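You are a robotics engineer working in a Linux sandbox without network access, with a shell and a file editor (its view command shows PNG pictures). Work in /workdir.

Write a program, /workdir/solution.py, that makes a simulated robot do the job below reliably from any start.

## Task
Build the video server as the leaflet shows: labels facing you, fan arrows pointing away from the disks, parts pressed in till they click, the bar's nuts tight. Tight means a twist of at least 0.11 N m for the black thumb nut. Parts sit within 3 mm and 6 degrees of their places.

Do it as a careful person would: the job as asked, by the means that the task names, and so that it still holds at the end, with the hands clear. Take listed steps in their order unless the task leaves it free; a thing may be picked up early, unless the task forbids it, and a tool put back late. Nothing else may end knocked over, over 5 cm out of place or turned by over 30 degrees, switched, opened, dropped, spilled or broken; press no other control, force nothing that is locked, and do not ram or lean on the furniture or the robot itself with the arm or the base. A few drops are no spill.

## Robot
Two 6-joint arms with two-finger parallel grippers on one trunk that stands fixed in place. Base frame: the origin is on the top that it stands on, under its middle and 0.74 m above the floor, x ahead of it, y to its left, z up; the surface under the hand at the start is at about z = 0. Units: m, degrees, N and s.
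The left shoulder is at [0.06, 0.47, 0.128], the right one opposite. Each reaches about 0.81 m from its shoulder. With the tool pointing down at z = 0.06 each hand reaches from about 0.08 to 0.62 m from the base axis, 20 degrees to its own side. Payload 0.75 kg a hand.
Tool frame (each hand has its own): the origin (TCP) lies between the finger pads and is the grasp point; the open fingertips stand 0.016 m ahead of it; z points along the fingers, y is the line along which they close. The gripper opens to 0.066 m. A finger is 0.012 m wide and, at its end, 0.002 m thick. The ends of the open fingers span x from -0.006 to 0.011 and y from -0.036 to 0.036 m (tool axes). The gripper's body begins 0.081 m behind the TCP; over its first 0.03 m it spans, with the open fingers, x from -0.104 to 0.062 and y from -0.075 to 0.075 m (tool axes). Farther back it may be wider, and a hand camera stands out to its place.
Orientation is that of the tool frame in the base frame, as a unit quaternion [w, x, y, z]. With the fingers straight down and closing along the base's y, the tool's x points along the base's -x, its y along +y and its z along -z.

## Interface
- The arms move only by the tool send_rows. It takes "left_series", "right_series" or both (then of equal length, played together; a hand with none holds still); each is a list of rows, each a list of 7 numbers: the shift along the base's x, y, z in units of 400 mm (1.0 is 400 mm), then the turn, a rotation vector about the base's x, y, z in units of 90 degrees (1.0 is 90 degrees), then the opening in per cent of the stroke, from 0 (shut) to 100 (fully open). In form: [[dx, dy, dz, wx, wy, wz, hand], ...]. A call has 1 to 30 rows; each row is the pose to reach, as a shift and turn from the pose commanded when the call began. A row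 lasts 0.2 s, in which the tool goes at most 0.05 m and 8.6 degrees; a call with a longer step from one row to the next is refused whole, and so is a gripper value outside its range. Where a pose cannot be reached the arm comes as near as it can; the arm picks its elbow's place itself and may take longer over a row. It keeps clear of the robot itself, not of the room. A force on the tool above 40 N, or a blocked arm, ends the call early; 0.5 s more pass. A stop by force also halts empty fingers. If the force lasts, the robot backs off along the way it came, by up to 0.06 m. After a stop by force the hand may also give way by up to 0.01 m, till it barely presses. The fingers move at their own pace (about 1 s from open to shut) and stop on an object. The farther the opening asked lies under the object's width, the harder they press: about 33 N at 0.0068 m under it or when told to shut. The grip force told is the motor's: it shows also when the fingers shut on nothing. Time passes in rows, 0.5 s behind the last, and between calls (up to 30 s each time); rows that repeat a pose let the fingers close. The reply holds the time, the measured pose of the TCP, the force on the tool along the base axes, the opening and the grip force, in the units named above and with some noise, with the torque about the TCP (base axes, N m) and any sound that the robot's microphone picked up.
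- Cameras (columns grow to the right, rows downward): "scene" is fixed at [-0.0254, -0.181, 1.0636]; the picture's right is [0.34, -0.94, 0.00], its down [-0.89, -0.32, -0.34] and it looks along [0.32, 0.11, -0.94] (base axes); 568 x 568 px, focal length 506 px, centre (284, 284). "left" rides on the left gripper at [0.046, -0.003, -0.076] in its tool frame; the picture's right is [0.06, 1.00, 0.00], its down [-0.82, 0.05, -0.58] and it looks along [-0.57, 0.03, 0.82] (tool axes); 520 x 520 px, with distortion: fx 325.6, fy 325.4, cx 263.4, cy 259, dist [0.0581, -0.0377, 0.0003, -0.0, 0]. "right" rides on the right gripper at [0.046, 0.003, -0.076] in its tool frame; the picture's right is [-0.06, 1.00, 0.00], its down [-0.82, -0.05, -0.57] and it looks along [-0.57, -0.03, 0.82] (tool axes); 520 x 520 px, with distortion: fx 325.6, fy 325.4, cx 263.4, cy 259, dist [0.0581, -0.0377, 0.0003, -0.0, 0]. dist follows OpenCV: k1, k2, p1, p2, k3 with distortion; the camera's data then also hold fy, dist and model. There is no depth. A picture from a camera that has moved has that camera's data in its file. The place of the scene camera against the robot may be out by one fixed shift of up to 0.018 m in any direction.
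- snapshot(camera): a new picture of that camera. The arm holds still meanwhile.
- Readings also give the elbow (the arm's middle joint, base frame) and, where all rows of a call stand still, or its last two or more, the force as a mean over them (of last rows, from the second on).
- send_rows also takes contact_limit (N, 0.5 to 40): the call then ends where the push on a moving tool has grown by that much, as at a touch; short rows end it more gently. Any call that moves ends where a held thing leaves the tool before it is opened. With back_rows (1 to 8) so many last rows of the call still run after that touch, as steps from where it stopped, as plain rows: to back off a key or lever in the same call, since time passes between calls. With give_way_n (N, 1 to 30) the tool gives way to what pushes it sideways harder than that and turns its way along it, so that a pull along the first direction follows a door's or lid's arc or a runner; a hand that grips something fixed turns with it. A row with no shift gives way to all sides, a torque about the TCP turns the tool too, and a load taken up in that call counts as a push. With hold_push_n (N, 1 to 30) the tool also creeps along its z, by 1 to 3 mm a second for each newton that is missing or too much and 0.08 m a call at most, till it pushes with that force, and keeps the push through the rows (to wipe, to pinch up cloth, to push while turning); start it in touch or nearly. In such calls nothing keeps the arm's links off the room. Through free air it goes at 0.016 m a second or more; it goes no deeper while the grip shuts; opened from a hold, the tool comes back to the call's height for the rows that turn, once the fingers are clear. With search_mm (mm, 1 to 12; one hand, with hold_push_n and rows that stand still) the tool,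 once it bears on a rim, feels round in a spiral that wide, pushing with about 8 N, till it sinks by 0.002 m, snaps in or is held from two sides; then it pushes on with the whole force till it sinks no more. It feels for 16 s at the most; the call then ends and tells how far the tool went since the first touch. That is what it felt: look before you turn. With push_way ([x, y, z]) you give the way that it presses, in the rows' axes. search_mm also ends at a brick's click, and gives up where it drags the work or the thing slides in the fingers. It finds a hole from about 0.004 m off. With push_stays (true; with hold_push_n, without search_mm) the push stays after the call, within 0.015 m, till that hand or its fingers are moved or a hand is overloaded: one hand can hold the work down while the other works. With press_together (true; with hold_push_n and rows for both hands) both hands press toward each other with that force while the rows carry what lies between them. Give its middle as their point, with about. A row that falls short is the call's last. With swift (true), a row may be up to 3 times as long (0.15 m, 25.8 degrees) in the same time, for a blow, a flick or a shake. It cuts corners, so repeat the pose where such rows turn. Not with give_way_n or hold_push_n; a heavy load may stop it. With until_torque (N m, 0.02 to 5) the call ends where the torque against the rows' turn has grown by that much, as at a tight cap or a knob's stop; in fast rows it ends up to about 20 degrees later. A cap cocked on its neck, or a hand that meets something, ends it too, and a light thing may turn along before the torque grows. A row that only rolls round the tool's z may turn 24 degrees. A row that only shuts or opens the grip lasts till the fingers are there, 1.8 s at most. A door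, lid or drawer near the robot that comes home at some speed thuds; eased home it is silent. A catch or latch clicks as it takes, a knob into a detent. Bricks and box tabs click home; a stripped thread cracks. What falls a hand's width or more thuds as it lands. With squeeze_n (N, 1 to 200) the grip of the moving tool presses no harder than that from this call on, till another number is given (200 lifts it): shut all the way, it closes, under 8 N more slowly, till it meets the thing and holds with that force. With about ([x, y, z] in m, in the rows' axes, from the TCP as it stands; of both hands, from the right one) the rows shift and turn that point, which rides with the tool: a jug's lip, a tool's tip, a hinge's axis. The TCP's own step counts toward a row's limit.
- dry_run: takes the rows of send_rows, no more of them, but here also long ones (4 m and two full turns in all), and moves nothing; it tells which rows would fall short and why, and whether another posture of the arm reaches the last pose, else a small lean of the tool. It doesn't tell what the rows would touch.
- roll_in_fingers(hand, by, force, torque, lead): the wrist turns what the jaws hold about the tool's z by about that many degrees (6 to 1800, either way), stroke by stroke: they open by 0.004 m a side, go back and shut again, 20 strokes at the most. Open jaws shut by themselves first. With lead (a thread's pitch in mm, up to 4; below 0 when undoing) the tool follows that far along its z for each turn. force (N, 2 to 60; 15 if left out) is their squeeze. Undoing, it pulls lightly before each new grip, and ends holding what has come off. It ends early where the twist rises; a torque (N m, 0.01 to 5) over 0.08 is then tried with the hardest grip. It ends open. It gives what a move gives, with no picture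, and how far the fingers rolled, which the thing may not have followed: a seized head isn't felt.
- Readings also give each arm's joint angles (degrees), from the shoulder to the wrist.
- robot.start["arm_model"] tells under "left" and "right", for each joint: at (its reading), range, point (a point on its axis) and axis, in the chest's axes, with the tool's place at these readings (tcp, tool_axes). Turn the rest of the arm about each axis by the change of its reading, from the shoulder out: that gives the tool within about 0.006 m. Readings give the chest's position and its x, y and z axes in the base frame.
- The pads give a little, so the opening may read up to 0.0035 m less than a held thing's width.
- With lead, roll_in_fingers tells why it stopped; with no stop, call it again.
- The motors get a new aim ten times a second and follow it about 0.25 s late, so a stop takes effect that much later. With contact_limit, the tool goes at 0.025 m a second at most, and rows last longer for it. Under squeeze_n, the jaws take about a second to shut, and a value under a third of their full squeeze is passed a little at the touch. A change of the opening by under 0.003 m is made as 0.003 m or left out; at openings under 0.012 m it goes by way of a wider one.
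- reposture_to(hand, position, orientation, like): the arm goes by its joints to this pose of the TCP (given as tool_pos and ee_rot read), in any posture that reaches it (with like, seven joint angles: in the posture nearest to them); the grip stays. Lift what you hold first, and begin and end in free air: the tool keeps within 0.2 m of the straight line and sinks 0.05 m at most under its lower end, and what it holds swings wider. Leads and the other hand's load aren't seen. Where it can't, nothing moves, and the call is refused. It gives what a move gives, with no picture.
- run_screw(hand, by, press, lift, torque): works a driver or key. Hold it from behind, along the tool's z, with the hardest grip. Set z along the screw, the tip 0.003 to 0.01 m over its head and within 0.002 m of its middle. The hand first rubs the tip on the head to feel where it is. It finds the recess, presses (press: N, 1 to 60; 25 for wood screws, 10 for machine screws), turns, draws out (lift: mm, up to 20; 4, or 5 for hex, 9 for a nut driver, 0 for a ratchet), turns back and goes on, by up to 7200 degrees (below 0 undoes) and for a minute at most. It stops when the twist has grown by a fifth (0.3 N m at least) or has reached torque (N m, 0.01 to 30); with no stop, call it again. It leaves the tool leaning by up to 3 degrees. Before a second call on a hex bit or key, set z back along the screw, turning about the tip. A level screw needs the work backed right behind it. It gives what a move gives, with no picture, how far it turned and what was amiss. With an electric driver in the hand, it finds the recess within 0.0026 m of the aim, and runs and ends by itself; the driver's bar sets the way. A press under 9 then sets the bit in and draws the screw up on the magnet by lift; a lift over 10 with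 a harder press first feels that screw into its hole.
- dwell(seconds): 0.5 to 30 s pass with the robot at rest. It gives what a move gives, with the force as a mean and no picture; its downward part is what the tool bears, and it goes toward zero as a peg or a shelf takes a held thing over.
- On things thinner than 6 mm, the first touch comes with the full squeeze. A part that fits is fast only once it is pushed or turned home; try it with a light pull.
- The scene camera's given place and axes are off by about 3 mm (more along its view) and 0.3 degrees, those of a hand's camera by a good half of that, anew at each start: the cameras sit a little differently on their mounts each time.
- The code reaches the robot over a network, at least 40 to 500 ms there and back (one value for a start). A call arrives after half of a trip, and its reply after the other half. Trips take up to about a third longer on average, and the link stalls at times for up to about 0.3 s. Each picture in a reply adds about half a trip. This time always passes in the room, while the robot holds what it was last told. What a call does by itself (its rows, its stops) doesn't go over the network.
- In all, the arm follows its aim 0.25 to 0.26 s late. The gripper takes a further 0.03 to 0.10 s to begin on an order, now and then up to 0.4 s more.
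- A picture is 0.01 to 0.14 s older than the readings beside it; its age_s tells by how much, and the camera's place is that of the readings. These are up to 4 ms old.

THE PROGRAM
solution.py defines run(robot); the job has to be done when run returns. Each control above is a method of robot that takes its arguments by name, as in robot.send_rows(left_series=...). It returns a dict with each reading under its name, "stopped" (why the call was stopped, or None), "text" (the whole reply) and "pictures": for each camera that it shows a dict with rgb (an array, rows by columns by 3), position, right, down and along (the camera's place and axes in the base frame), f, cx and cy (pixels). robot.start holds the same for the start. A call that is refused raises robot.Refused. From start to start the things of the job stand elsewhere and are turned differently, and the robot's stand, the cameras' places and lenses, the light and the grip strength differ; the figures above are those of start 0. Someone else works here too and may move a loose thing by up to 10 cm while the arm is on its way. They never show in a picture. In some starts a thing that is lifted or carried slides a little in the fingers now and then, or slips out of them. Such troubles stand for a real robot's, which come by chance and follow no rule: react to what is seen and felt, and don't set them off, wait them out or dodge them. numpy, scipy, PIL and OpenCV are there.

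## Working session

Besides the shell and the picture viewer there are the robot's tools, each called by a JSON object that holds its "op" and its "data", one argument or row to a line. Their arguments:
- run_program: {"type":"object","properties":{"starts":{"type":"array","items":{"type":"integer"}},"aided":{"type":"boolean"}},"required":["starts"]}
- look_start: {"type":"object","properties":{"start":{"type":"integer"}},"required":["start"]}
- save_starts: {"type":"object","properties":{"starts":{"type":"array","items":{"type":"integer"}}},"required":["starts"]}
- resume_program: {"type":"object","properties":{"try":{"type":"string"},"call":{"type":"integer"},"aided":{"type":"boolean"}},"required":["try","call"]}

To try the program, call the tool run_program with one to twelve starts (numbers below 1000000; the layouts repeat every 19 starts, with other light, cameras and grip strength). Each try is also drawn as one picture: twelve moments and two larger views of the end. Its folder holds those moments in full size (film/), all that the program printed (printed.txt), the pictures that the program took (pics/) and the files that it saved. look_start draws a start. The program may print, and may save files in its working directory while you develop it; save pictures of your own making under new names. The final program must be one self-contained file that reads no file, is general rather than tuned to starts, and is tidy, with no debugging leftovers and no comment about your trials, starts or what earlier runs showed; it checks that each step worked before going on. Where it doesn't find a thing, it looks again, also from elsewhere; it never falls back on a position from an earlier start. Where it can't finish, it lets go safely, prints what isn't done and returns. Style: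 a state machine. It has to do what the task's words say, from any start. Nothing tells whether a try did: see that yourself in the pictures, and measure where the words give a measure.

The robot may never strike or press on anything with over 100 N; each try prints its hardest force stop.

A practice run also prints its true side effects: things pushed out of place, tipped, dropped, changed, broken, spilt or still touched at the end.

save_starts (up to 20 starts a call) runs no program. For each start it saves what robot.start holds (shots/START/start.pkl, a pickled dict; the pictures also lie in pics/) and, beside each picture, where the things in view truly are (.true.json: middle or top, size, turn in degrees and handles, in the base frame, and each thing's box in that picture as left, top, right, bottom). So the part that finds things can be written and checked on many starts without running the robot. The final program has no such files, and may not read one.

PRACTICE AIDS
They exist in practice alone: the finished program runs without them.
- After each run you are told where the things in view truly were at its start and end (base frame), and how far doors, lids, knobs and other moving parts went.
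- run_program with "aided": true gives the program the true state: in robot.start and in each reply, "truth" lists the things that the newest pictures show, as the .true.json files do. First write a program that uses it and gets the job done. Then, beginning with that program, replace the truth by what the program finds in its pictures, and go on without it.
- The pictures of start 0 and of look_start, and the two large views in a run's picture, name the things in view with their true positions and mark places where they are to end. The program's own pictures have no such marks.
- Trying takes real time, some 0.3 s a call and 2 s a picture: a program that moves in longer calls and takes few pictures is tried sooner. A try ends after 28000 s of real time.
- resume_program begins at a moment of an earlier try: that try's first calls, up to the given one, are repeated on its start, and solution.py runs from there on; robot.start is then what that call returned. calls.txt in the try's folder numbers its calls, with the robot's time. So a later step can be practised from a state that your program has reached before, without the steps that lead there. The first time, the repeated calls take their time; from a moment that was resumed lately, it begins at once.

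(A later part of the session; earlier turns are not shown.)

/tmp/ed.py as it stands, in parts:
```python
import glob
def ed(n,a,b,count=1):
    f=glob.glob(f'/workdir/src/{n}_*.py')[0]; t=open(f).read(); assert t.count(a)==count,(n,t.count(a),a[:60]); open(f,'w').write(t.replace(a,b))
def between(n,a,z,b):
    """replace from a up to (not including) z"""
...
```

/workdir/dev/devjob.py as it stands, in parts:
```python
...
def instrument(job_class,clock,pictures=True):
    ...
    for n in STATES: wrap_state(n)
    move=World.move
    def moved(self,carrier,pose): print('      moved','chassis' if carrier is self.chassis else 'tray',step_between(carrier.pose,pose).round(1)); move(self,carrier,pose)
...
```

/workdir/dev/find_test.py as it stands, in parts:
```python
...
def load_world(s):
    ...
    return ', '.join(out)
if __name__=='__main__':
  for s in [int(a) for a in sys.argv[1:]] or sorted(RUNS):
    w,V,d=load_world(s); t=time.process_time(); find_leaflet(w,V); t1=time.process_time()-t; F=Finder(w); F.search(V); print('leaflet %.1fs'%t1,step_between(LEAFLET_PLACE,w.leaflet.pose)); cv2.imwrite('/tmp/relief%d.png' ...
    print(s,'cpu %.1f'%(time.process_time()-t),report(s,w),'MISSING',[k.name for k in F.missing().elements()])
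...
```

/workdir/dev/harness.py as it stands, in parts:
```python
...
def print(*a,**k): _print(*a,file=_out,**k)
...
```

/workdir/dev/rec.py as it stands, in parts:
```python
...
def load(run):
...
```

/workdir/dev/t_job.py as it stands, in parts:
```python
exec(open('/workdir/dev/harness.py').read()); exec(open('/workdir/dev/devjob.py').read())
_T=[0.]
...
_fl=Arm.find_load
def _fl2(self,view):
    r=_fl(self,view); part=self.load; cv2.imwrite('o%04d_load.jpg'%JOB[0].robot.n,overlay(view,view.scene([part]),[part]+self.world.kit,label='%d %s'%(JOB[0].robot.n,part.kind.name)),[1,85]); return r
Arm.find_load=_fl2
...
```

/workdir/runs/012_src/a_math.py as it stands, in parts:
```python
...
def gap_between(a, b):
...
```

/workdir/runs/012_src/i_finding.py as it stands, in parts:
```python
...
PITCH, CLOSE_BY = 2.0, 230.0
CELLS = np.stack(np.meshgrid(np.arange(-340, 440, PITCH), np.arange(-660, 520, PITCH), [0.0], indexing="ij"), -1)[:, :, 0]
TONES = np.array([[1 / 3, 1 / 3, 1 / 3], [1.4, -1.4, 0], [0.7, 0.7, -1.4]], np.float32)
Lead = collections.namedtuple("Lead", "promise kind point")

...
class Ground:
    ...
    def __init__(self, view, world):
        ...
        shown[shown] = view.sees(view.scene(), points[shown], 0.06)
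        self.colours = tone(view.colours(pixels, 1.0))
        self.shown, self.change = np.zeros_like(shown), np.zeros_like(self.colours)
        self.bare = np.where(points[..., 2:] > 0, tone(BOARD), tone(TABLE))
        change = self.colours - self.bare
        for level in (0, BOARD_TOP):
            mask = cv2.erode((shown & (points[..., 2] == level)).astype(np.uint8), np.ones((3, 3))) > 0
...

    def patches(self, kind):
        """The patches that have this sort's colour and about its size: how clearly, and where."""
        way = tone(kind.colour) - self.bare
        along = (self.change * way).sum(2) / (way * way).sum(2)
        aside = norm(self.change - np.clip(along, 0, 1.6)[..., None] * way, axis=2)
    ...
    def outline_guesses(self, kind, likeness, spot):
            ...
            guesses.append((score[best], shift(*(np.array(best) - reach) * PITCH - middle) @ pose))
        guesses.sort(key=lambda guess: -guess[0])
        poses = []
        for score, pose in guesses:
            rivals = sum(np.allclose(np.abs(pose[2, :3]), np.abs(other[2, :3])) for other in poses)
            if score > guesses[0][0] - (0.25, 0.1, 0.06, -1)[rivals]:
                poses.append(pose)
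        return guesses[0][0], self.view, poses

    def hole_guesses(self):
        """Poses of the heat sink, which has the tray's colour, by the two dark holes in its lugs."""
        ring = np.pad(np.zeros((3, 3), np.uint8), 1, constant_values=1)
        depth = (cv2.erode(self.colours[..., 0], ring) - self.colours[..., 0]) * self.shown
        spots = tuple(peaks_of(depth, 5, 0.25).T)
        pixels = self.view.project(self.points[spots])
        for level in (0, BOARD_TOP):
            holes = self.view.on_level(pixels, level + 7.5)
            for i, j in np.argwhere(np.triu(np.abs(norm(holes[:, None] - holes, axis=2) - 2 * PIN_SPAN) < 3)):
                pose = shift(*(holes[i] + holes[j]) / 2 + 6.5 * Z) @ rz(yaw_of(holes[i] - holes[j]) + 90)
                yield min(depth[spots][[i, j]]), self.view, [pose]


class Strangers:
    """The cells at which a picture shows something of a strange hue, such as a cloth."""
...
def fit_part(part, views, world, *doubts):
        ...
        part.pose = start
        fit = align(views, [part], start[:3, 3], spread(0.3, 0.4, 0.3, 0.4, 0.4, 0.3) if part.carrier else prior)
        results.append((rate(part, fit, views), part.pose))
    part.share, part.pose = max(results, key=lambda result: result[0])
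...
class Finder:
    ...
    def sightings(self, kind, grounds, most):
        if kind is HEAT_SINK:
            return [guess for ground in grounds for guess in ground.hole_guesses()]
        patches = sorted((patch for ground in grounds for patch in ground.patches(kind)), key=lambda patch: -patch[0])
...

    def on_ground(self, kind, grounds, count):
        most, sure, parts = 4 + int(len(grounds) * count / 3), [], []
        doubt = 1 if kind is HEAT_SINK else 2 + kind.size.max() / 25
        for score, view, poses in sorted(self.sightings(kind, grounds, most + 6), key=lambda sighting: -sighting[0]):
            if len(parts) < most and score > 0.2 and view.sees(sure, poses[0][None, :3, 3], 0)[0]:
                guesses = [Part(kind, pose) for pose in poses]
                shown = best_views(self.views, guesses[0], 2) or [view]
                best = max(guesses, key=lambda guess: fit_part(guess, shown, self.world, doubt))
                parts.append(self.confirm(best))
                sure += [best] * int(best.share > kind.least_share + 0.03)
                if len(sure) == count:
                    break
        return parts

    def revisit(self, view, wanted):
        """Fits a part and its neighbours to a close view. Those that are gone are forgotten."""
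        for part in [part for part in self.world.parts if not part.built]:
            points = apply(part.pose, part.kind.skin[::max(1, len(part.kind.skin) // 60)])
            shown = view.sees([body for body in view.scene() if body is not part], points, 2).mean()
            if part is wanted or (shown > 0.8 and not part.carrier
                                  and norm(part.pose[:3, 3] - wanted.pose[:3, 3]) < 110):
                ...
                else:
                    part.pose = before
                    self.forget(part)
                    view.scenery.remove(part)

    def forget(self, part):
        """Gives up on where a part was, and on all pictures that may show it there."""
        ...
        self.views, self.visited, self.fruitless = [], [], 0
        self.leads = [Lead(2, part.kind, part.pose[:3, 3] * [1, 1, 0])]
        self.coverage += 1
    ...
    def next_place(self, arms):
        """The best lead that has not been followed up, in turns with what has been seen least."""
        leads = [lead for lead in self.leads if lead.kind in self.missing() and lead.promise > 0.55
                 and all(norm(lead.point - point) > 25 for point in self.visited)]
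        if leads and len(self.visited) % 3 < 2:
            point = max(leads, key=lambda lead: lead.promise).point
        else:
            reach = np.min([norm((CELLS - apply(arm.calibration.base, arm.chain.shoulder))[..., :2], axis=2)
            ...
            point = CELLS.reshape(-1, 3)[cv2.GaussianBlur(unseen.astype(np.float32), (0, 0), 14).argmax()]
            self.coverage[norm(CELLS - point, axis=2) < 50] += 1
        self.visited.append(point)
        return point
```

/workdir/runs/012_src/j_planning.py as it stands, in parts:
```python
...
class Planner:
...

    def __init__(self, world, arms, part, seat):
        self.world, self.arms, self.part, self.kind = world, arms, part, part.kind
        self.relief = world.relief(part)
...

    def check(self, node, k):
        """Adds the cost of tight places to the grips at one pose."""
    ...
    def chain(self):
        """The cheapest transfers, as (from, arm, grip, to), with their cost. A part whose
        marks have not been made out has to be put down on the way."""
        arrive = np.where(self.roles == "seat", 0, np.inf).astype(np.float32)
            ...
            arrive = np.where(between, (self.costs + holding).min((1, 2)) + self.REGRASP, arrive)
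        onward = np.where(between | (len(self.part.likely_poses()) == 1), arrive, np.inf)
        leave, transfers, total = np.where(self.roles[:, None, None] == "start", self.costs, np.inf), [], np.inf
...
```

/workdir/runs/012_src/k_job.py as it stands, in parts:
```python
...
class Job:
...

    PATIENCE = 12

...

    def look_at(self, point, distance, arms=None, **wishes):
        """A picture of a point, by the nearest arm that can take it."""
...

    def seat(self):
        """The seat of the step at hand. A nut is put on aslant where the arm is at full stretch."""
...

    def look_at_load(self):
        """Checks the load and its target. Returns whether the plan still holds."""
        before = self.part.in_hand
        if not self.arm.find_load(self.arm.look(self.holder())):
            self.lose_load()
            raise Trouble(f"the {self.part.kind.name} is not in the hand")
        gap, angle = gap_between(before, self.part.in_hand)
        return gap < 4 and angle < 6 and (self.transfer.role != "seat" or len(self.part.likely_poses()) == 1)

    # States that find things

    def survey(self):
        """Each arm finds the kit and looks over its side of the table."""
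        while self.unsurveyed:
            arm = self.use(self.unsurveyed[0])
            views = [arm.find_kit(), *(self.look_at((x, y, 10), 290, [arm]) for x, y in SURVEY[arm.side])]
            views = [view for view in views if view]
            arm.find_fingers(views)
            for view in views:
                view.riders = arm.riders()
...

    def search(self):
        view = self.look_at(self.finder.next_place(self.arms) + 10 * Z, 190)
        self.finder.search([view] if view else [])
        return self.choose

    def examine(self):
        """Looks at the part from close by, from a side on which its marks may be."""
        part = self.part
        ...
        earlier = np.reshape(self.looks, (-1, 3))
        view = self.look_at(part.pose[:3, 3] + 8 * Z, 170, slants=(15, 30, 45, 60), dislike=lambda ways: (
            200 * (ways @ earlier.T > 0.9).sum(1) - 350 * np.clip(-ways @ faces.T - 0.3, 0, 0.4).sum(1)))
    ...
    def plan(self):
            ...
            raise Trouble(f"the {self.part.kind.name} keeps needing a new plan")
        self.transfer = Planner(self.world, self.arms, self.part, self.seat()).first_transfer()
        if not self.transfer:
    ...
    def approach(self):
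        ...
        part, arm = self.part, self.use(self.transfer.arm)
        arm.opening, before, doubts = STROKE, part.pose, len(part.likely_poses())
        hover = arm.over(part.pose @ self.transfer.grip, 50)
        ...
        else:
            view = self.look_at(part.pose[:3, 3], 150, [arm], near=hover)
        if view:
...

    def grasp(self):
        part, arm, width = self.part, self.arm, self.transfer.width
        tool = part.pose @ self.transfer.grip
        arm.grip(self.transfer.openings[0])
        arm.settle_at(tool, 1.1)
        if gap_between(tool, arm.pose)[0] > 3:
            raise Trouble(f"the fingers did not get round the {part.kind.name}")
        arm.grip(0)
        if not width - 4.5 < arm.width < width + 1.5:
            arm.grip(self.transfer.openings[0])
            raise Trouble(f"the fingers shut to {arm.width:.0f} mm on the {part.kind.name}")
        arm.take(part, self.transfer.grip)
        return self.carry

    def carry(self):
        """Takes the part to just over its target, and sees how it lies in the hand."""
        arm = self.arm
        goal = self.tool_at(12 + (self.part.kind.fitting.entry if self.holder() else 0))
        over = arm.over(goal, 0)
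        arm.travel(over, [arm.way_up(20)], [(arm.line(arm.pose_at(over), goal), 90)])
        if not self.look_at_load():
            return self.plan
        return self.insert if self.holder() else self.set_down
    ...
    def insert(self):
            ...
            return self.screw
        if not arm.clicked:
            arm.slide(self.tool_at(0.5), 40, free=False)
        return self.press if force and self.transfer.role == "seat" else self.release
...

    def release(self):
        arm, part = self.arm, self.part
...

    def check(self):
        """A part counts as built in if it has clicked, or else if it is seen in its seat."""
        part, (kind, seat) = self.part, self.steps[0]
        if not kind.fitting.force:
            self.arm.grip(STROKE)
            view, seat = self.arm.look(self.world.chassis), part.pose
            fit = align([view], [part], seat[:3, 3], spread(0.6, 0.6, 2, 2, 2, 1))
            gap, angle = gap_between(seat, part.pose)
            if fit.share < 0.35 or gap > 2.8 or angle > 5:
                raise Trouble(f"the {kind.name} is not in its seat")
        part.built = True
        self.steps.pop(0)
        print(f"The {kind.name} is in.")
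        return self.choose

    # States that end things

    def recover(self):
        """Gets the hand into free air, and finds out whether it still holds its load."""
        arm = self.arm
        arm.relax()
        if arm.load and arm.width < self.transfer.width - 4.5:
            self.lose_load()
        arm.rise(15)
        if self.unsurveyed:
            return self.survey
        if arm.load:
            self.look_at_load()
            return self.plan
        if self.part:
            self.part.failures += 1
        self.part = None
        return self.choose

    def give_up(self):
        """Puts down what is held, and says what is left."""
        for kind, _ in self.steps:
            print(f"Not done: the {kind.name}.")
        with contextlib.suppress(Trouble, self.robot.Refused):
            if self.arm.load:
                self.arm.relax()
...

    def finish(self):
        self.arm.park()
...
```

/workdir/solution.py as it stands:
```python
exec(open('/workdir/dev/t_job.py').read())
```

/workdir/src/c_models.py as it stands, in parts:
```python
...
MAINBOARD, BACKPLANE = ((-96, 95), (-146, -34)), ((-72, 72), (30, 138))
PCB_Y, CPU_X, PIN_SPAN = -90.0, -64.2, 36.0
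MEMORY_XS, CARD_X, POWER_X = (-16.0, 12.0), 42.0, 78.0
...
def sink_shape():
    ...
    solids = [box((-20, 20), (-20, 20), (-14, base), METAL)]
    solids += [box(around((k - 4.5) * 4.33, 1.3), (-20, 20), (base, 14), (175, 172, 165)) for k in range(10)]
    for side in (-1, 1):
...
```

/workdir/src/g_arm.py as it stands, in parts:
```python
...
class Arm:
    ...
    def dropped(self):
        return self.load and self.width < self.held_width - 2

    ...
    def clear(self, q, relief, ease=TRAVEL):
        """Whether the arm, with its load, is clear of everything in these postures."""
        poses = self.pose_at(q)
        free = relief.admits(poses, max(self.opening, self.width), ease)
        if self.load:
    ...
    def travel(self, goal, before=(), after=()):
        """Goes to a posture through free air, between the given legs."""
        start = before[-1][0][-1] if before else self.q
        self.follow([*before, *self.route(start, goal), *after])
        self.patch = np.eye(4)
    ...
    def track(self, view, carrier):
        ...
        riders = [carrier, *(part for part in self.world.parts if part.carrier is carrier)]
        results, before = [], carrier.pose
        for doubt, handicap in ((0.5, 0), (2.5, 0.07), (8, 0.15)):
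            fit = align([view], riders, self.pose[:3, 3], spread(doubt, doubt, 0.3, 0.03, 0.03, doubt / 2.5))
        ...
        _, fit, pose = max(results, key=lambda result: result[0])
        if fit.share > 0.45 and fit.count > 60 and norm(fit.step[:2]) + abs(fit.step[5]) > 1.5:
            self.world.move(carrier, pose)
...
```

```bash
cd /workdir; python - <<'E'
exec(open('/tmp/ed.py').read())
ed('g','self.width < self.held_width - 2','self.width < min(self.held_width - 1.5, 0.6 * self.held_width)')
ed('g','''        results, before = [], carrier.pose
        for doubt, handicap in ((0.5, 0), (2.5, 0.07), (8, 0.15)):''','''        results, before, usual = [], carrier.pose, np.trace(self.calibration.doubt(view.q)[:2, :2]) ** 0.5
        for doubt, handicap in ((usual, 0), (2.5, 0.07), (8, 0.15)):''')
ed('g','abs(fit.step[5]) > 1.5:','abs(fit.step[5]) > 0.8 + 1.5 * usual:')
ed('g','''        """Whether the arm, with its load, is clear of everything in these postures."""
        poses = self.pose_at(q)
        free = relief.admits(poses, max(self.opening, self.width), ease)''','''        """Whether the arm, with its load or with open fingers, is clear of everything in these postures."""
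        poses = self.pose_at(q)
        free = relief.admits(poses, self.width if self.load else STROKE, ease)''')
ed('g','''        start = before[-1][0][-1] if before else self.q
''','''        self.opening = self.opening if self.load else STROKE
        start = before[-1][0][-1] if before else self.q
''')
# planner
ed('j','''    def __init__(self, world, arms, part, seat):
        self.world, self.arms, self.part, self.kind = world, arms, part, part.kind''','''    def __init__(self, world, arms, part, seat, first_stops):
        self.world, self.arms, self.part, self.kind, self.first_stops = world, arms, part, part.kind, first_stops''')
ed('j','''        """The cheapest transfers, as (from, arm, grip, to), with their cost. A part whose
        marks have not been made out has to be put down on the way."""''','''        """The cheapest transfers, as (from, arm, grip, to), with their cost."""''')
ed('j','np.where(between | (len(self.part.likely_poses()) == 1), arrive, np.inf)','np.where(np.isin(self.roles, self.first_stops), arrive, np.inf)')
# job
between('k','    def look_at(self','    def seat','''    def look_at(self, point, distance, arms=None, carrier=None, **wishes):
        """A picture of a point, by the nearest arm that can take it."""
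        for arm in arms or self.nearest_arms(point):
            for farther in (0, 40, 90):
                posture = arm.vantage(np.array(point, float), distance + farther, **wishes)
                if posture is not None:
                    self.use(arm).travel(posture)
                    return arm.look(carrier)

''')
between('k','    def look_at_load','    # States that find','''    def look_at_load(self):
        """Checks the load and its target. Returns whether the plan still holds."""
        arm, part, before = self.arm, self.part, self.part.in_hand
        arm.find_load(arm.look(self.holder()), part.failures % 3 == 2)
        if arm.dropped() or (arm.held_width < 2 and part.share < 0.25):
            self.lose_load()
            raise Trouble(f"the {part.kind.name} is not in the hand")
        gap, angle = gap_between(before, part.in_hand)
        return gap < 4 and angle < 6 and self.transfer.role in self.first_stops()

    def first_stops(self):
        """Where the part may go next. It is put down to be taken anew if it keeps
        failing, or if its marks have not been made out."""
        part = self.part
        if self.arm.load and part.kind.ups and part.failures % 3 == 2:
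            return ["spot"]
        return ["spot", "rack"] + ["seat"] * (len(part.likely_poses()) == 1)

''')
between('k','    def search(self)','    def examine','''    def search(self):
        point, distance = self.finder.next_place(self.arms)
        view = self.look_at(point + 10 * Z, distance)
        self.finder.search([view] if view else [])
        return self.choose

''')
ed('k','''170, slants=(15, 30, 45, 60), dislike''','''170, None, part.carrier, slants=(15, 30, 45, 60), dislike''')
ed('k','self.seat()).first_transfer()','self.seat(), self.first_stops()).first_transfer()')
ed('k','''        arm.opening, before, doubts = STROKE, part.pose, len(part.likely_poses())''','''        before, doubts = part.pose, len(part.likely_poses())''')
ed('k','150, [arm], near=hover)','150, [arm], part.carrier, near=hover)')
between('k','    def grasp','    def carry','''    def grasp(self):
        """Takes the part. One that is half way into its seat is not lifted, but driven home."""
        part, arm, width = self.part, self.arm, self.transfer.width
        tool, seated = part.pose @ self.transfer.grip, part.carrier is self.holder() is self.world.chassis
        arm.clicked = False
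        arm.grip(self.transfer.openings[0])
        arm.settle_at(tool, 1.1)
        if gap_between(tool, arm.pose)[0] > 3.5:
            raise Trouble(f"the fingers did not get round the {part.kind.name}")
        arm.grip(0)
        if not width - 4.5 < arm.width < width + 1.5:
            arm.grip(self.transfer.openings[0])
            raise Trouble(f"the fingers shut to {arm.width:.0f} mm on the {part.kind.name}")
        arm.take(part, self.transfer.grip)
        if seated and part.kind is THUMB_NUT:
            return self.screw
        if seated and part.kind.fitting.force and part.failures % 2:
            self.place = min(self.steps[0][1] @ part.kind.alike, key=lambda place: gap_between(place, part.pose)[1])
            return self.press
        return self.carry

''')
between('k','''        if not arm.clicked:
            arm.slide(self.tool_at(0.5)''','    def release','''        height = self.height()
        while height > 0.5 and not arm.clicked:
            height = max(height - 11, 0.5)
            arm.slide(self.tool_at(height), 40, free=False)
            if self.height() > height + 8:
                raise Trouble(f"the {self.part.kind.name} sticks")
        return self.press if force and self.transfer.role == "seat" else self.release

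    def press(self):
        """Presses harder and harder, until the part clicks."""
        arm, force = self.arm, self.part.kind.fitting.force
        efforts = (lambda: arm.press(self.tool_at(self.height()), min(force, 26)),
                   lambda: arm.push(min(force + 6, 30), 1.0),
                   lambda: arm.push(min(force + 10, 30), search_mm=3))
        for effort in efforts:
            if not arm.clicked:
                effort()
        return self.release

    def screw(self):
        """Runs the nut down stroke by stroke, until three strokes in a row meet the torque."""
        arm, part, sign = self.arm, self.part, self.arm.chain.sign
        unwound, firm = arm.pose @ rz(-arm.q[5] * sign), 0
        for _ in range(16):
            before = arm.q[5] * sign
            met = arm.roll(WIND - before, 0.2 if firm else 0.16, 8 if firm else 23.9)
            firm = firm + 1 if met and (not firm or arm.q[5] * sign - before < 30) else int(met)
            if arm.load:
                arm.let_go()
                part.pose, part.carrier = self.world.chassis.pose @ self.steps[0][1], self.world.chassis
            if firm == 3:
                return self.release
            start = -30 if firm else -WIND
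            arm.grip(30)
            arm.slide(shift(z=8) @ arm.pose, free=False, settle=0)
            arm.roll(start - arm.q[5] * sign, 5)
            arm.look(self.world.chassis)
            arm.settle_at(placed(unwound @ rz(start), part.pose[:3, 3] + 5.2 * Z) @ shift(-2.5 if firm else -0.5, 0, -10), 1.5)
            arm.grip(0)
            if not 16 < arm.width < 21:
                raise Trouble("the fingers missed the nut")
            arm.relax(2)
        raise Trouble("the nut does not get tight")

''')
between('k','    def check','    def finish','''    def check(self):
        """A part counts as built in if it has clicked, or else if it is seen in its seat."""
        arm, part, kind = self.arm, self.part, self.part.kind
        arm.grip(STROKE)
        view, seat = arm.look(self.world.chassis), part.pose
        if kind.fitting.force and not arm.clicked:
            raise Trouble(f"the {kind.name} has not clicked")
        if not kind.fitting.force:
            fit = align([view], [part], seat[:3, 3], spread(0.6, 0.6, 2, 2, 2, 1))
            gap, angle = gap_between(seat, part.pose)
            if fit.share < 0.35 or gap > 2.8 or angle > 5:
                raise Trouble(f"the {kind.name} is not in its seat")
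        part.built, self.setbacks = True, 0
        self.steps.pop(0)
        print(f"The {kind.name} is in.")
        return self.choose

    # States that end things

    def recover(self):
        """Gets the hand into free air, and finds out whether it still holds its load."""
        arm = self.arm
        arm.relax()
        if arm.dropped():
            self.lose_load()
        if not arm.load and not arm.opening:
            arm.grip(arm.width + 10)
        arm.rise(15)
        if self.unsurveyed:
            return self.survey
        if self.part:
            self.part.failures += 1
        if arm.load:
            self.plans = 0
            self.look_at_load()
            return self.plan
        self.part = None
        return self.choose

    def give_up(self):
        """Puts down what is held, and says what is left."""
        for kind, _ in self.steps:
            print(f"Not done: the {kind.name}.")
        with contextlib.suppress(Trouble, self.robot.Refused):
            self.arm.relax()
            for _ in range(3 if self.arm.load else 0):
                self.arm.push(3)
            self.arm.grip(self.arm.width + 10)
            if self.arm.load:
                self.arm.let_go()
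            self.arm.rise(40)
            self.finish()

''')
ed('k','PATIENCE = 12','PATIENCE = 9')
# finder
ed('i','''CELLS = np.stack(np.meshgrid(np.arange(-340, 440, PITCH), np.arange(-660, 520, PITCH), [0.0], indexing="ij"), -1)[:, :, 0]
''','''CELLS = np.mgrid[-340:440:PITCH, -660:520:PITCH, :1][..., 0].transpose(1, 2, 0).astype(np.float32)
''')
ed('i','"promise kind point")','"promise kind point distance", defaults=(190,))')
ed('i','''        self.colours = tone(view.colours(pixels, 1.0))
        self.shown, self.change = np.zeros_like(shown), np.zeros_like(self.colours)
        self.bare = np.where(points[..., 2:] > 0, tone(BOARD), tone(TABLE))
        change = self.colours - self.bare
''','''        colours = tone(view.colours(pixels, 1.0))
        self.shown, self.change = np.zeros_like(shown), np.zeros_like(colours, np.float16)
        self.brightness, change = colours[..., 0].copy(), colours - self.bare()
''')
ed('i','''    def patches(self, kind):''','''    def bare(self):
        return np.where(self.points[..., 2:] > 0, tone(BOARD), tone(TABLE))

    def patches(self, kind):''')
ed('i','tone(kind.colour) - self.bare\n','tone(kind.colour) - self.bare()\n')
between('i','''        guesses.sort(key=lambda guess: -guess[0])''','class Strangers','''        guesses.sort(key=lambda guess: -guess[0])
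        poses = [pose for score, pose in guesses if score > guesses[0][0] - 0.3]
        sides = [int(np.abs(pose[2, :3]).argmax()) for pose in poses]
        order = np.argsort([sides[:k].count(side) for k, side in enumerate(sides)], kind="stable")
        return guesses[0][0], self.view, [poses[k] for k in order]

    def fin_guesses(self):
        """Poses of the heat sink, which has the tray's colour: a dark hole with stripes beside it."""
        ring = np.pad(np.zeros((3, 3), np.uint8), 1, constant_values=1)
        depth = (cv2.erode(self.brightness, ring) - self.brightness) * self.shown
        yaws, across = np.arange(0, 360, 3.0), np.arange(-19.5, 20)
        fins = np.stack(np.meshgrid(across, PIN_SPAN + np.linspace(-15, 15, 5), [20.5]), -1)[:, :, 0]
        fins = np.einsum("yij,abj->yabi", spin(2, yaws), fins)
        for spot in sorted(map(tuple, peaks_of(depth, 5, 0.2)), key=lambda spot: -depth[spot])[:6]:
            hole = self.view.on_level(self.view.project(self.points[spot]), self.points[spot][2] + 7.5)
            pixels = self.view.project(hole + fins)
            slopes = np.diff(tone(self.view.colours(pixels, 0.6))[..., 0]) * self.view.inside(pixels)[..., 1:]
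            stripes = np.abs(np.clip(slopes, -0.2, 0.2).mean(1) @ np.exp(2j * np.pi * across[1:] / FIN_PITCH)) / 4
            yield stripes.max(), self.view, [shift(*hole) @ rz(yaws[stripes.argmax()]) @ shift(0, PIN_SPAN, 6.5)]


''')
ed('c','(k - 4.5) * 4.33','(k - 4.5) * FIN_PITCH')
ed('c','PCB_Y, CPU_X, PIN_SPAN = -90.0, -64.2, 36.0','PCB_Y, CPU_X, PIN_SPAN, FIN_PITCH = -90.0, -64.2, 36.0, 4.33')
ed('i','hole_guesses()]','fin_guesses()]')
ed('i','''        fit = align(views, [part], start[:3, 3], spread(0.3, 0.4, 0.3, 0.4, 0.4, 0.3) if part.carrier else prior)
''','''        prior = {world.tray: spread(0.3, 0.4, 0.3, 0.4, 0.4, 0.3),
                 world.chassis: spread(0.5, 0.5, 3, 2, 2, 1)}.get(part.carrier, prior)
        fit = align(views, [part], start[:3, 3], prior)
''')
between('i','    def on_ground','    def revisit','''    def on_ground(self, kind, grounds, count):
        """Fits the sort to the best sightings, and to the very best in many attitudes."""
        most, sure, parts = 4 + int(len(grounds) * count / 3), [], []
        doubt = 1.3 if kind is HEAT_SINK else 2 + kind.size.max() / 25
        for score, view, poses in sorted(self.sightings(kind, grounds, most + 6), key=lambda sighting: -sighting[0]):
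            if len(parts) < most and score > 0.2 and view.sees(sure, poses[0][None, :3, 3], 0)[0]:
                guesses = [Part(kind, pose) for pose in poses[:18 if len(parts) - len(sure) < 2 else 4]]
                shown = best_views(self.views, guesses[0], 2) or [view]
                for guess in guesses:
                    if fit_part(guess, shown, self.world, doubt) > kind.least_share + 0.1:
                        break
                best = self.confirm(max(guesses, key=lambda guess: guess.share))
                parts.append(best)
                sure += [best] * int(best.share > kind.least_share + 0.03)
                self.leads.append(Lead(1.3 * score * (best not in sure), kind, poses[0][:3, 3]))
                if len(sure) == count:
                    break
        return parts

''')
ed('i','''                    part.pose = before
                    self.forget(part)
                    view.scenery.remove(part)
''','''                    part.pose = before
                    if part.carrier is not self.world.chassis:
                        self.forget(part)
                        view.scenery.remove(part)
''')
ed('i','part.pose[:3, 3] * [1, 1, 0])]','part.pose[:3, 3] * [1, 1, 0], 270)]')
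ed('i','''        leads = [lead for lead in self.leads if lead.kind in self.missing() and lead.promise > 0.55
                 and all(norm(lead.point - point) > 25 for point in self.visited)]
        if leads and len(self.visited) % 3 < 2:
            point = max(leads, key=lambda lead: lead.promise).point
''','''        leads = [lead for lead in self.leads if lead.kind in self.missing() and lead.promise > 0.55
                 and all(norm(np.r_[lead.point[:2], lead.distance] - place) > 25 for place in self.visited)]
        if leads and len(self.visited) % 3 < 2:
            _, _, point, distance = max(leads, key=lambda lead: lead.promise)
''')
ed('i','''            self.coverage[norm(CELLS - point, axis=2) < 50] += 1
        self.visited.append(point)
        return point''','''            self.coverage[norm(CELLS - point, axis=2) < 50] += 1
            distance = 190
        self.visited.append(np.r_[point[:2], distance])
        return point, distance''')
E
python - <<'E'
import re
t=open('/workdir/dev/devjob.py').read()
i=t.index('    move=World.move'); j=t.index('def rss')
t=t[:i]+'''    track=Arm.track
    def tracked(self,view,carrier):
        P=carrier.pose; track(self,view,carrier); s=step_between(P,carrier.pose)
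        if norm(s)>1e-3: print('      moved','chassis' if carrier is self.world.chassis else 'tray',s[[0,1,5]].round(1))
    Arm.track=tracked
'''+t[j:]
open('/workdir/dev/devjob.py','w').write(t)
t=open('/workdir/dev/t_job.py').read()
t=t.replace("def _fl2(self,view):\n    r=_fl(self,view)","def _fl2(self,view,*a):\n    r=_fl(self,view,*a)")
open('/workdir/dev/t_job.py','w').write(t)
E
(python dev/find_test.py 0 1 2 3 4 5 > /tmp/a1.txt 2>&1 & python dev/find_test.py 6 7 8 9 10 12 > /tmp/a2.txt 2>&1; wait); cat /tmp/a1.txt /tmp/a2.txt | grep -v "^leaflet" | sed 's/memory.*bar [0-9.]*,//' | cut -c1-230
```

```text
  leads []
0 cpu 7.7 memory 0.57 [9], memory 0.52 [?5], card 0.62 [25], red 0.71 [105], yellow 0.77 [128], green 0.54 [49], blue 0.66 [72], disk 0.81, power 0.84 [37], sink 0.74 e1.6, fan 0.74 [?0], fan 0.73 e2.4 [?0], nut 0.81 e1.7, nut 0.7
  leads []
1 cpu 10.3 memory 0.59 [17], memory 0.49 [?7], card 0.50 [?1], red 0.71 [116], yellow 0.73 [59], green 0.65 [88], blue 0.57 [86], disk 0.82, power 0.74 [?0], sink 0.66, fan 0.74 [90], fan 0.59 [115], nut 0.77, nut 0.77, pin 0.80, 
  leads []
2 cpu 13.6 memory 0.64 [25], memory 0.62 [39], card 0.60 [26], red 0.66 [139], yellow 0.77 [56], green 0.65 [86], blue 0.52 [57], disk 0.82, power 0.84 [43], sink 0.68, fan 0.75 e1.6 [?0], fan 0.56 [?0], nut 0.79, nut 0.74, pin 0.
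  leads []
3 cpu 14.2 memory 0.54 [20], memory 0.46 [8], card 0.57 [?1], red 0.60 [170], yellow 0.60 e1.6 [52], green 0.69 [103], blue 0.38 [43], disk 0.82, power 0.83 e1.7 [27], sink 0.73, fan 0.63 [60], fan 0.57 e1.5 [?0], nut 0.81, nut 0.
  leads [('push pin', '0.92', [214.0, -265.0, 7.0]), ('push pin', '0.91', [209.0, -276.0, 7.0]), ('push pin', '0.81', [198.0, -251.0, 7.0])]
4 cpu 14.5 memory 0.51 [13], memory 0.47 [10], card 0.62 [11], red 0.61 [177], yellow 0.67 [50], green 0.72 [99], blue 0.42 [41], disk 0.81, power 0.84 [15], sink 0.73, fan 0.62 [59], nut 0.79, nut 0.77, pin 0.80 MISSING ['push pi
  leads []
5 cpu 12.1 memory 0.86 [18], memory 0.59 [?6], card 0.70 [17], red 0.66 e1.6 [161], yellow 0.63 [60], green 0.79 [118], blue 0.56 [73], disk 0.82, power 0.84 [39], sink 0.66, fan 0.71 e2.0 [?0], fan 0.58 [35], nut 0.78, nut 0.76, 
  leads []
6 cpu 8.8 memory 0.87 [19], memory 0.86 [?0], card 0.66 [11], red 0.71 [117], yellow 0.75 [62], green 0.65 [89], blue 0.56 [47], disk 0.83, power 0.82 [41], sink 0.72, fan 0.79 e2.0 [117], **fan 0.72 e4.1[-120. -416.   15.] [?0], 
  leads [('case fan', '0.00', [129.0, 50.0, 30.0]), ('case fan', '0.00', [111.0, 24.0, 38.0])]
7 cpu 11.3 memory 0.54 [22], memory 0.47 [10], card 0.65 [13], red 0.61 [181], yellow 0.71 [52], green 0.73 [110], blue 0.43 [44], disk 0.82, power 0.83 e1.7 [33], sink 0.71, fan 0.66 [?0], nut 0.78, nut 0.76, pin 0.78, pin 0.77 M
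  leads [('case fan', '0.00', [-57.0, -190.0, 38.0]), ('case fan', '0.00', [-61.0, -188.0, 38.0])]
8 cpu 11.1 memory 0.71 [?1], memory 0.58 [?2], card 0.54 [23], red 0.61 [174], yellow 0.59 [51], green 0.68 [98], blue 0.38 [42], disk 0.83, power 0.81 [107], sink 0.74 e1.7, fan 0.65 [145], nut 0.79, nut 0.78, pin 0.78, pin 0.77 
  leads []
9 cpu 7.7 memory 0.68 [?8], memory 0.59 [?6], card 0.65 [27], red 0.71 [110], yellow 0.77 [125], green 0.57 [53], blue 0.65 [98], disk 0.84, power 0.82 [17], sink 0.70, fan 0.76 [57], fan 0.73 e2.1 [?0], nut 0.79, nut 0.77, pin 0.
  leads []
10 cpu 10.7 memory 0.70 [?5], memory 0.55 [?2], card 0.62 [15], red 0.69 [114], yellow 0.73 [58], green 0.65 [89], blue 0.62 [95], disk 0.83, power 0.72 [56], sink 0.70, fan 0.76 e1.8 [?0], fan 0.75 [88], nut 0.81 e1.7, nut 0.73, 
  leads [('thumb nut', '0.86', [126.0, 308.0, 18.0]), ('thumb nut', '0.81', [124.0, 314.0, 14.0]), ('thumb nut', '0.80', [124.0, 313.0, 18.0])]
12 cpu 8.7 memory 0.88 [19], memory 0.83 [?0], card 0.62 [11], red 0.70 [102], yellow 0.76 [127], green 0.57 [54], blue 0.65 [69], disk 0.83, power 0.75 [96], sink 0.72, fan 0.76 e2.1 [?0], fan 0.75 e1.7 [?0], nut 0.74, **pin 0.82
```

```bash
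cd /workdir; python - <<'E'
exec(open('/tmp/ed.py').read())
ed('i','''                guesses = [Part(kind, pose) for pose in poses[:18 if len(parts) - len(sure) < 2 else 4]]
                shown =''','''                guesses = [guess for guess in (Part(kind, pose) for pose in poses) if self.has_room(guess)]
                guesses = guesses[:18 if len(parts) - len(sure) < 2 else 4]
                if not guesses:
                    continue
                shown =''')
E
cat > /tmp/t8.py <<'E'
exec(open('/workdir/dev/find_test.py').read().split("if __name__")[0])
P=np.array([35,-205,38.]); ims=[]
_s=Finder.sightings
def sg(self,kind,grounds,most):
    r=_s(self,kind,grounds,most)
    if kind is CASE_FAN:
        for sc,v,poses in sorted(r,key=lambda s:-s[0])[:6]:
            e=[(norm(p[:3,3]-P),k) for k,p in enumerate(poses) if abs(p[1,1])>.95]
            print('  %.2f'%sc,poses[0][:3,3].round(),len(poses),'eye',v.pose[:3,3].round(),min(e) if e else None)
        for g in grounds:
            pt=g.patches(kind)
            if pt and g.view.inside(g.view.project(P),40):
                L=np.zeros(CELLS.shape[:2]+(3,),np.uint8); L[g.window]=np.where(g.shown[...,None],(pt[0][2]*255)[...,None],(120,0,0)); near=[p for p in pt if norm(g.points[tuple(p[3])]-P)<70]
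                for p in near: i,j=((g.points[tuple(p[3])]-CELLS[0,0])[:2]/2).astype(int); L[i,j]=(0,0,255)
                i,j=((P-CELLS[0,0])[:2]/2).astype(int); im=cv2.resize(L[i-45:i+45,j-45:j+45],None,fx=2.5,fy=2.5,interpolation=0); cv2.putText(im,str([round(float(p[0]),2) for p in near]),(2,12),0,.4,(0,255,0)); ims.append(im)
    return r
Finder.sightings=sg
for s in (4,7):
    w,V,d=load_world(s); w.leaflet.pose=pickle.load(open('/tmp/leaflet%d.pkl'%s,'rb')); F=Finder(w); F.search(V); print(s,[k.name for k in F.missing()])
sheet(ims[:21],7)
E
python /tmp/t8.py
```

```text
  0.63 [  21. -187.   38.] 14 eye [-131.    2.  288.] (np.float64(22.01714690973984), 13)
  0.38 [ 201. -275.   13.] 18 eye [  90. -261.  300.] (np.float64(168.79887493620146), 12)
  0.33 [119. 273.  38.] 18 eye [126. 226. 264.] (np.float64(463.6441840452219), 13)
  0.31 [ 214. -288.   30.] 18 eye [ 119. -276.  261.] (np.float64(159.77991469803067), 6)
  0.29 [  14. -180.   38.] 18 eye [  -3. -156.  259.] (np.float64(41.9635352401772), 11)
  0.28 [-33. 265.  38.] 18 eye [ -7. 229. 261.] (np.float64(481.24080307870713), 13)
4 ['push pin', 'case fan']
  0.45 [129.  50.  30.] 18 eye [-133.   85.  307.] (np.float64(258.80696898215297), 13)
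  0.44 [121.  61.  21.] 18 eye [-17. 121. 261.] (np.float64(257.636172055592), 6)
  0.40 [111.  24.  38.] 18 eye [-92. -78. 345.] (np.float64(238.51989264602514), 10)
  0.40 [-111. -357.   38.] 18 eye [  -6. -158.  264.] (np.float64(203.86985032811964), 8)
  0.37 [-119. -381.   13.] 18 eye [-124.  -64.  219.] (np.float64(185.69012911845533), 13)
  0.32 [  41. -170.   38.] 18 eye [  58. -119.  289.] (np.float64(35.03321747162272), 0)
7 []
```

View /workdir/v/a.png

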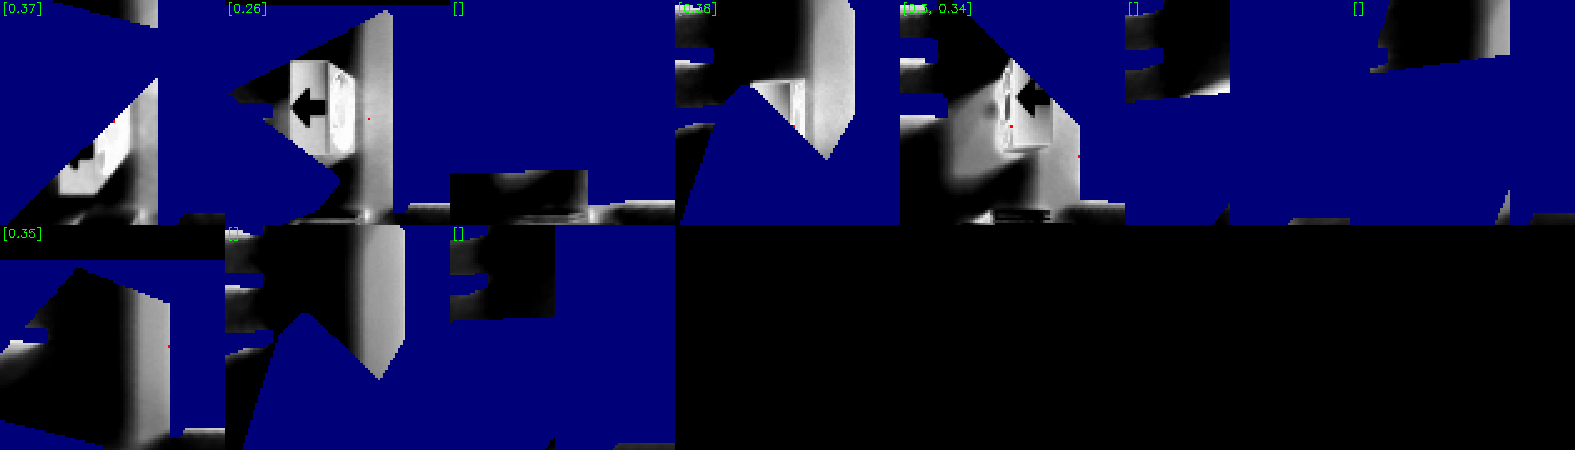

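```bash
cd /workdir; cat > /tmp/t9.py <<'E'
exec(open('/workdir/dev/find_test.py').read().split("if __name__")[0])
P=np.array([35,-205,38.]); rng=np.random.default_rng(0)
for s in (4,8):
    w,V,d=load_world(s)
    for doubt in (4.4,8,12):
        res=[]; t=time.process_time()
        for off in (5,10,15,22):
            ok=0
            for k in range(8):
                a=rng.uniform(0,7); p=Part(CASE_FAN,shift(*P+off*np.array([np.cos(a),np.sin(a),0]))@rz(rng.uniform(-7,7))@CASE_FAN.twins[k])
                fit_part(p,best_views(V,p,2),w,doubt); ok+=norm(p.pose[:3,3]-P)<3
            res.append(int(ok))
        print(s,doubt,res,'%.2f'%((time.process_time()-t)/32))
    p=Part(CASE_FAN,shift(*P)); print([round(float(fit_part(Part(CASE_FAN,shift(*P)@T),best_views(V,p,2),w,1)),2) for T in CASE_FAN.twins])
E
python /tmp/t9.py
```

```text
4 4.4 [8, 7, 8, 4] 0.07
4 8 [8, 8, 7, 5] 0.07
4 12 [8, 8, 8, 7] 0.07
[0.6, 0.53, 0.55, 0.55, 0.45, 0.5, 0.5, 0.5]
8 4.4 [0, 0, 0, 0] 0.07
8 8 [0, 0, 0, 0] 0.07
8 12 [0, 0, 0, 0] 0.07
[0.04, 0.06, 0.06, 0.06, 0.05, 0.07, 0.07, 0.07]
```

```bash
cd /workdir; ls; wc -l src/*.py; ls dev runs | head -100
```

```text
dev
mont.py
pics
runs
shots
solution.py
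src
start0
v
    94 src/a_math.py
    95 src/b_solids.py
   191 src/c_models.py
   260 src/d_vision.py
   119 src/e_kinematics.py
    98 src/f_relief.py
   469 src/g_arm.py
   175 src/h_kinds.py
   349 src/i_finding.py
   138 src/j_planning.py
   356 src/k_job.py
  2344 total
dev:
__pycache__
cal4.py
calmodel.py
cases.py
devjob.py
fake.py
fake_run.py
find_test.py
fingerfit.py
fiterr.py
gauge.pkl
geo.py
grip.pkl
grip.py
harness.py
kin.py
lag.pkl
lagdata.py
lagfit.py
lib.py
loc.py
models.tmpl
models_fit.tmpl
plan_test.py
poses.pkl
rec.py
refine.py
replay.py
sfm.py
show.py
startposes.pkl
surveys.py
t_job.py
t_lag.py
t_nut.py
t_phys1.py
t_phys2.py
t_survey.py
views.py

runs:
002_start1
003_start1
004_start1
004_start12
005_start1
005_start12
006_start1
006_start12
006_start2
006_start3
006_start4
006_start5
007_start0
007_start12
007_start2
007_start3
007_start7
007_start9
008_start0
008_start12
009_start1
009_start10
009_start4
009_start5
009_start6
009_start8
010_start1
010_start12
011_start1
011_start12
011_start9
012_src
012_start0
012_start1
012_start2
012_start3
012_start4
012_start7
```

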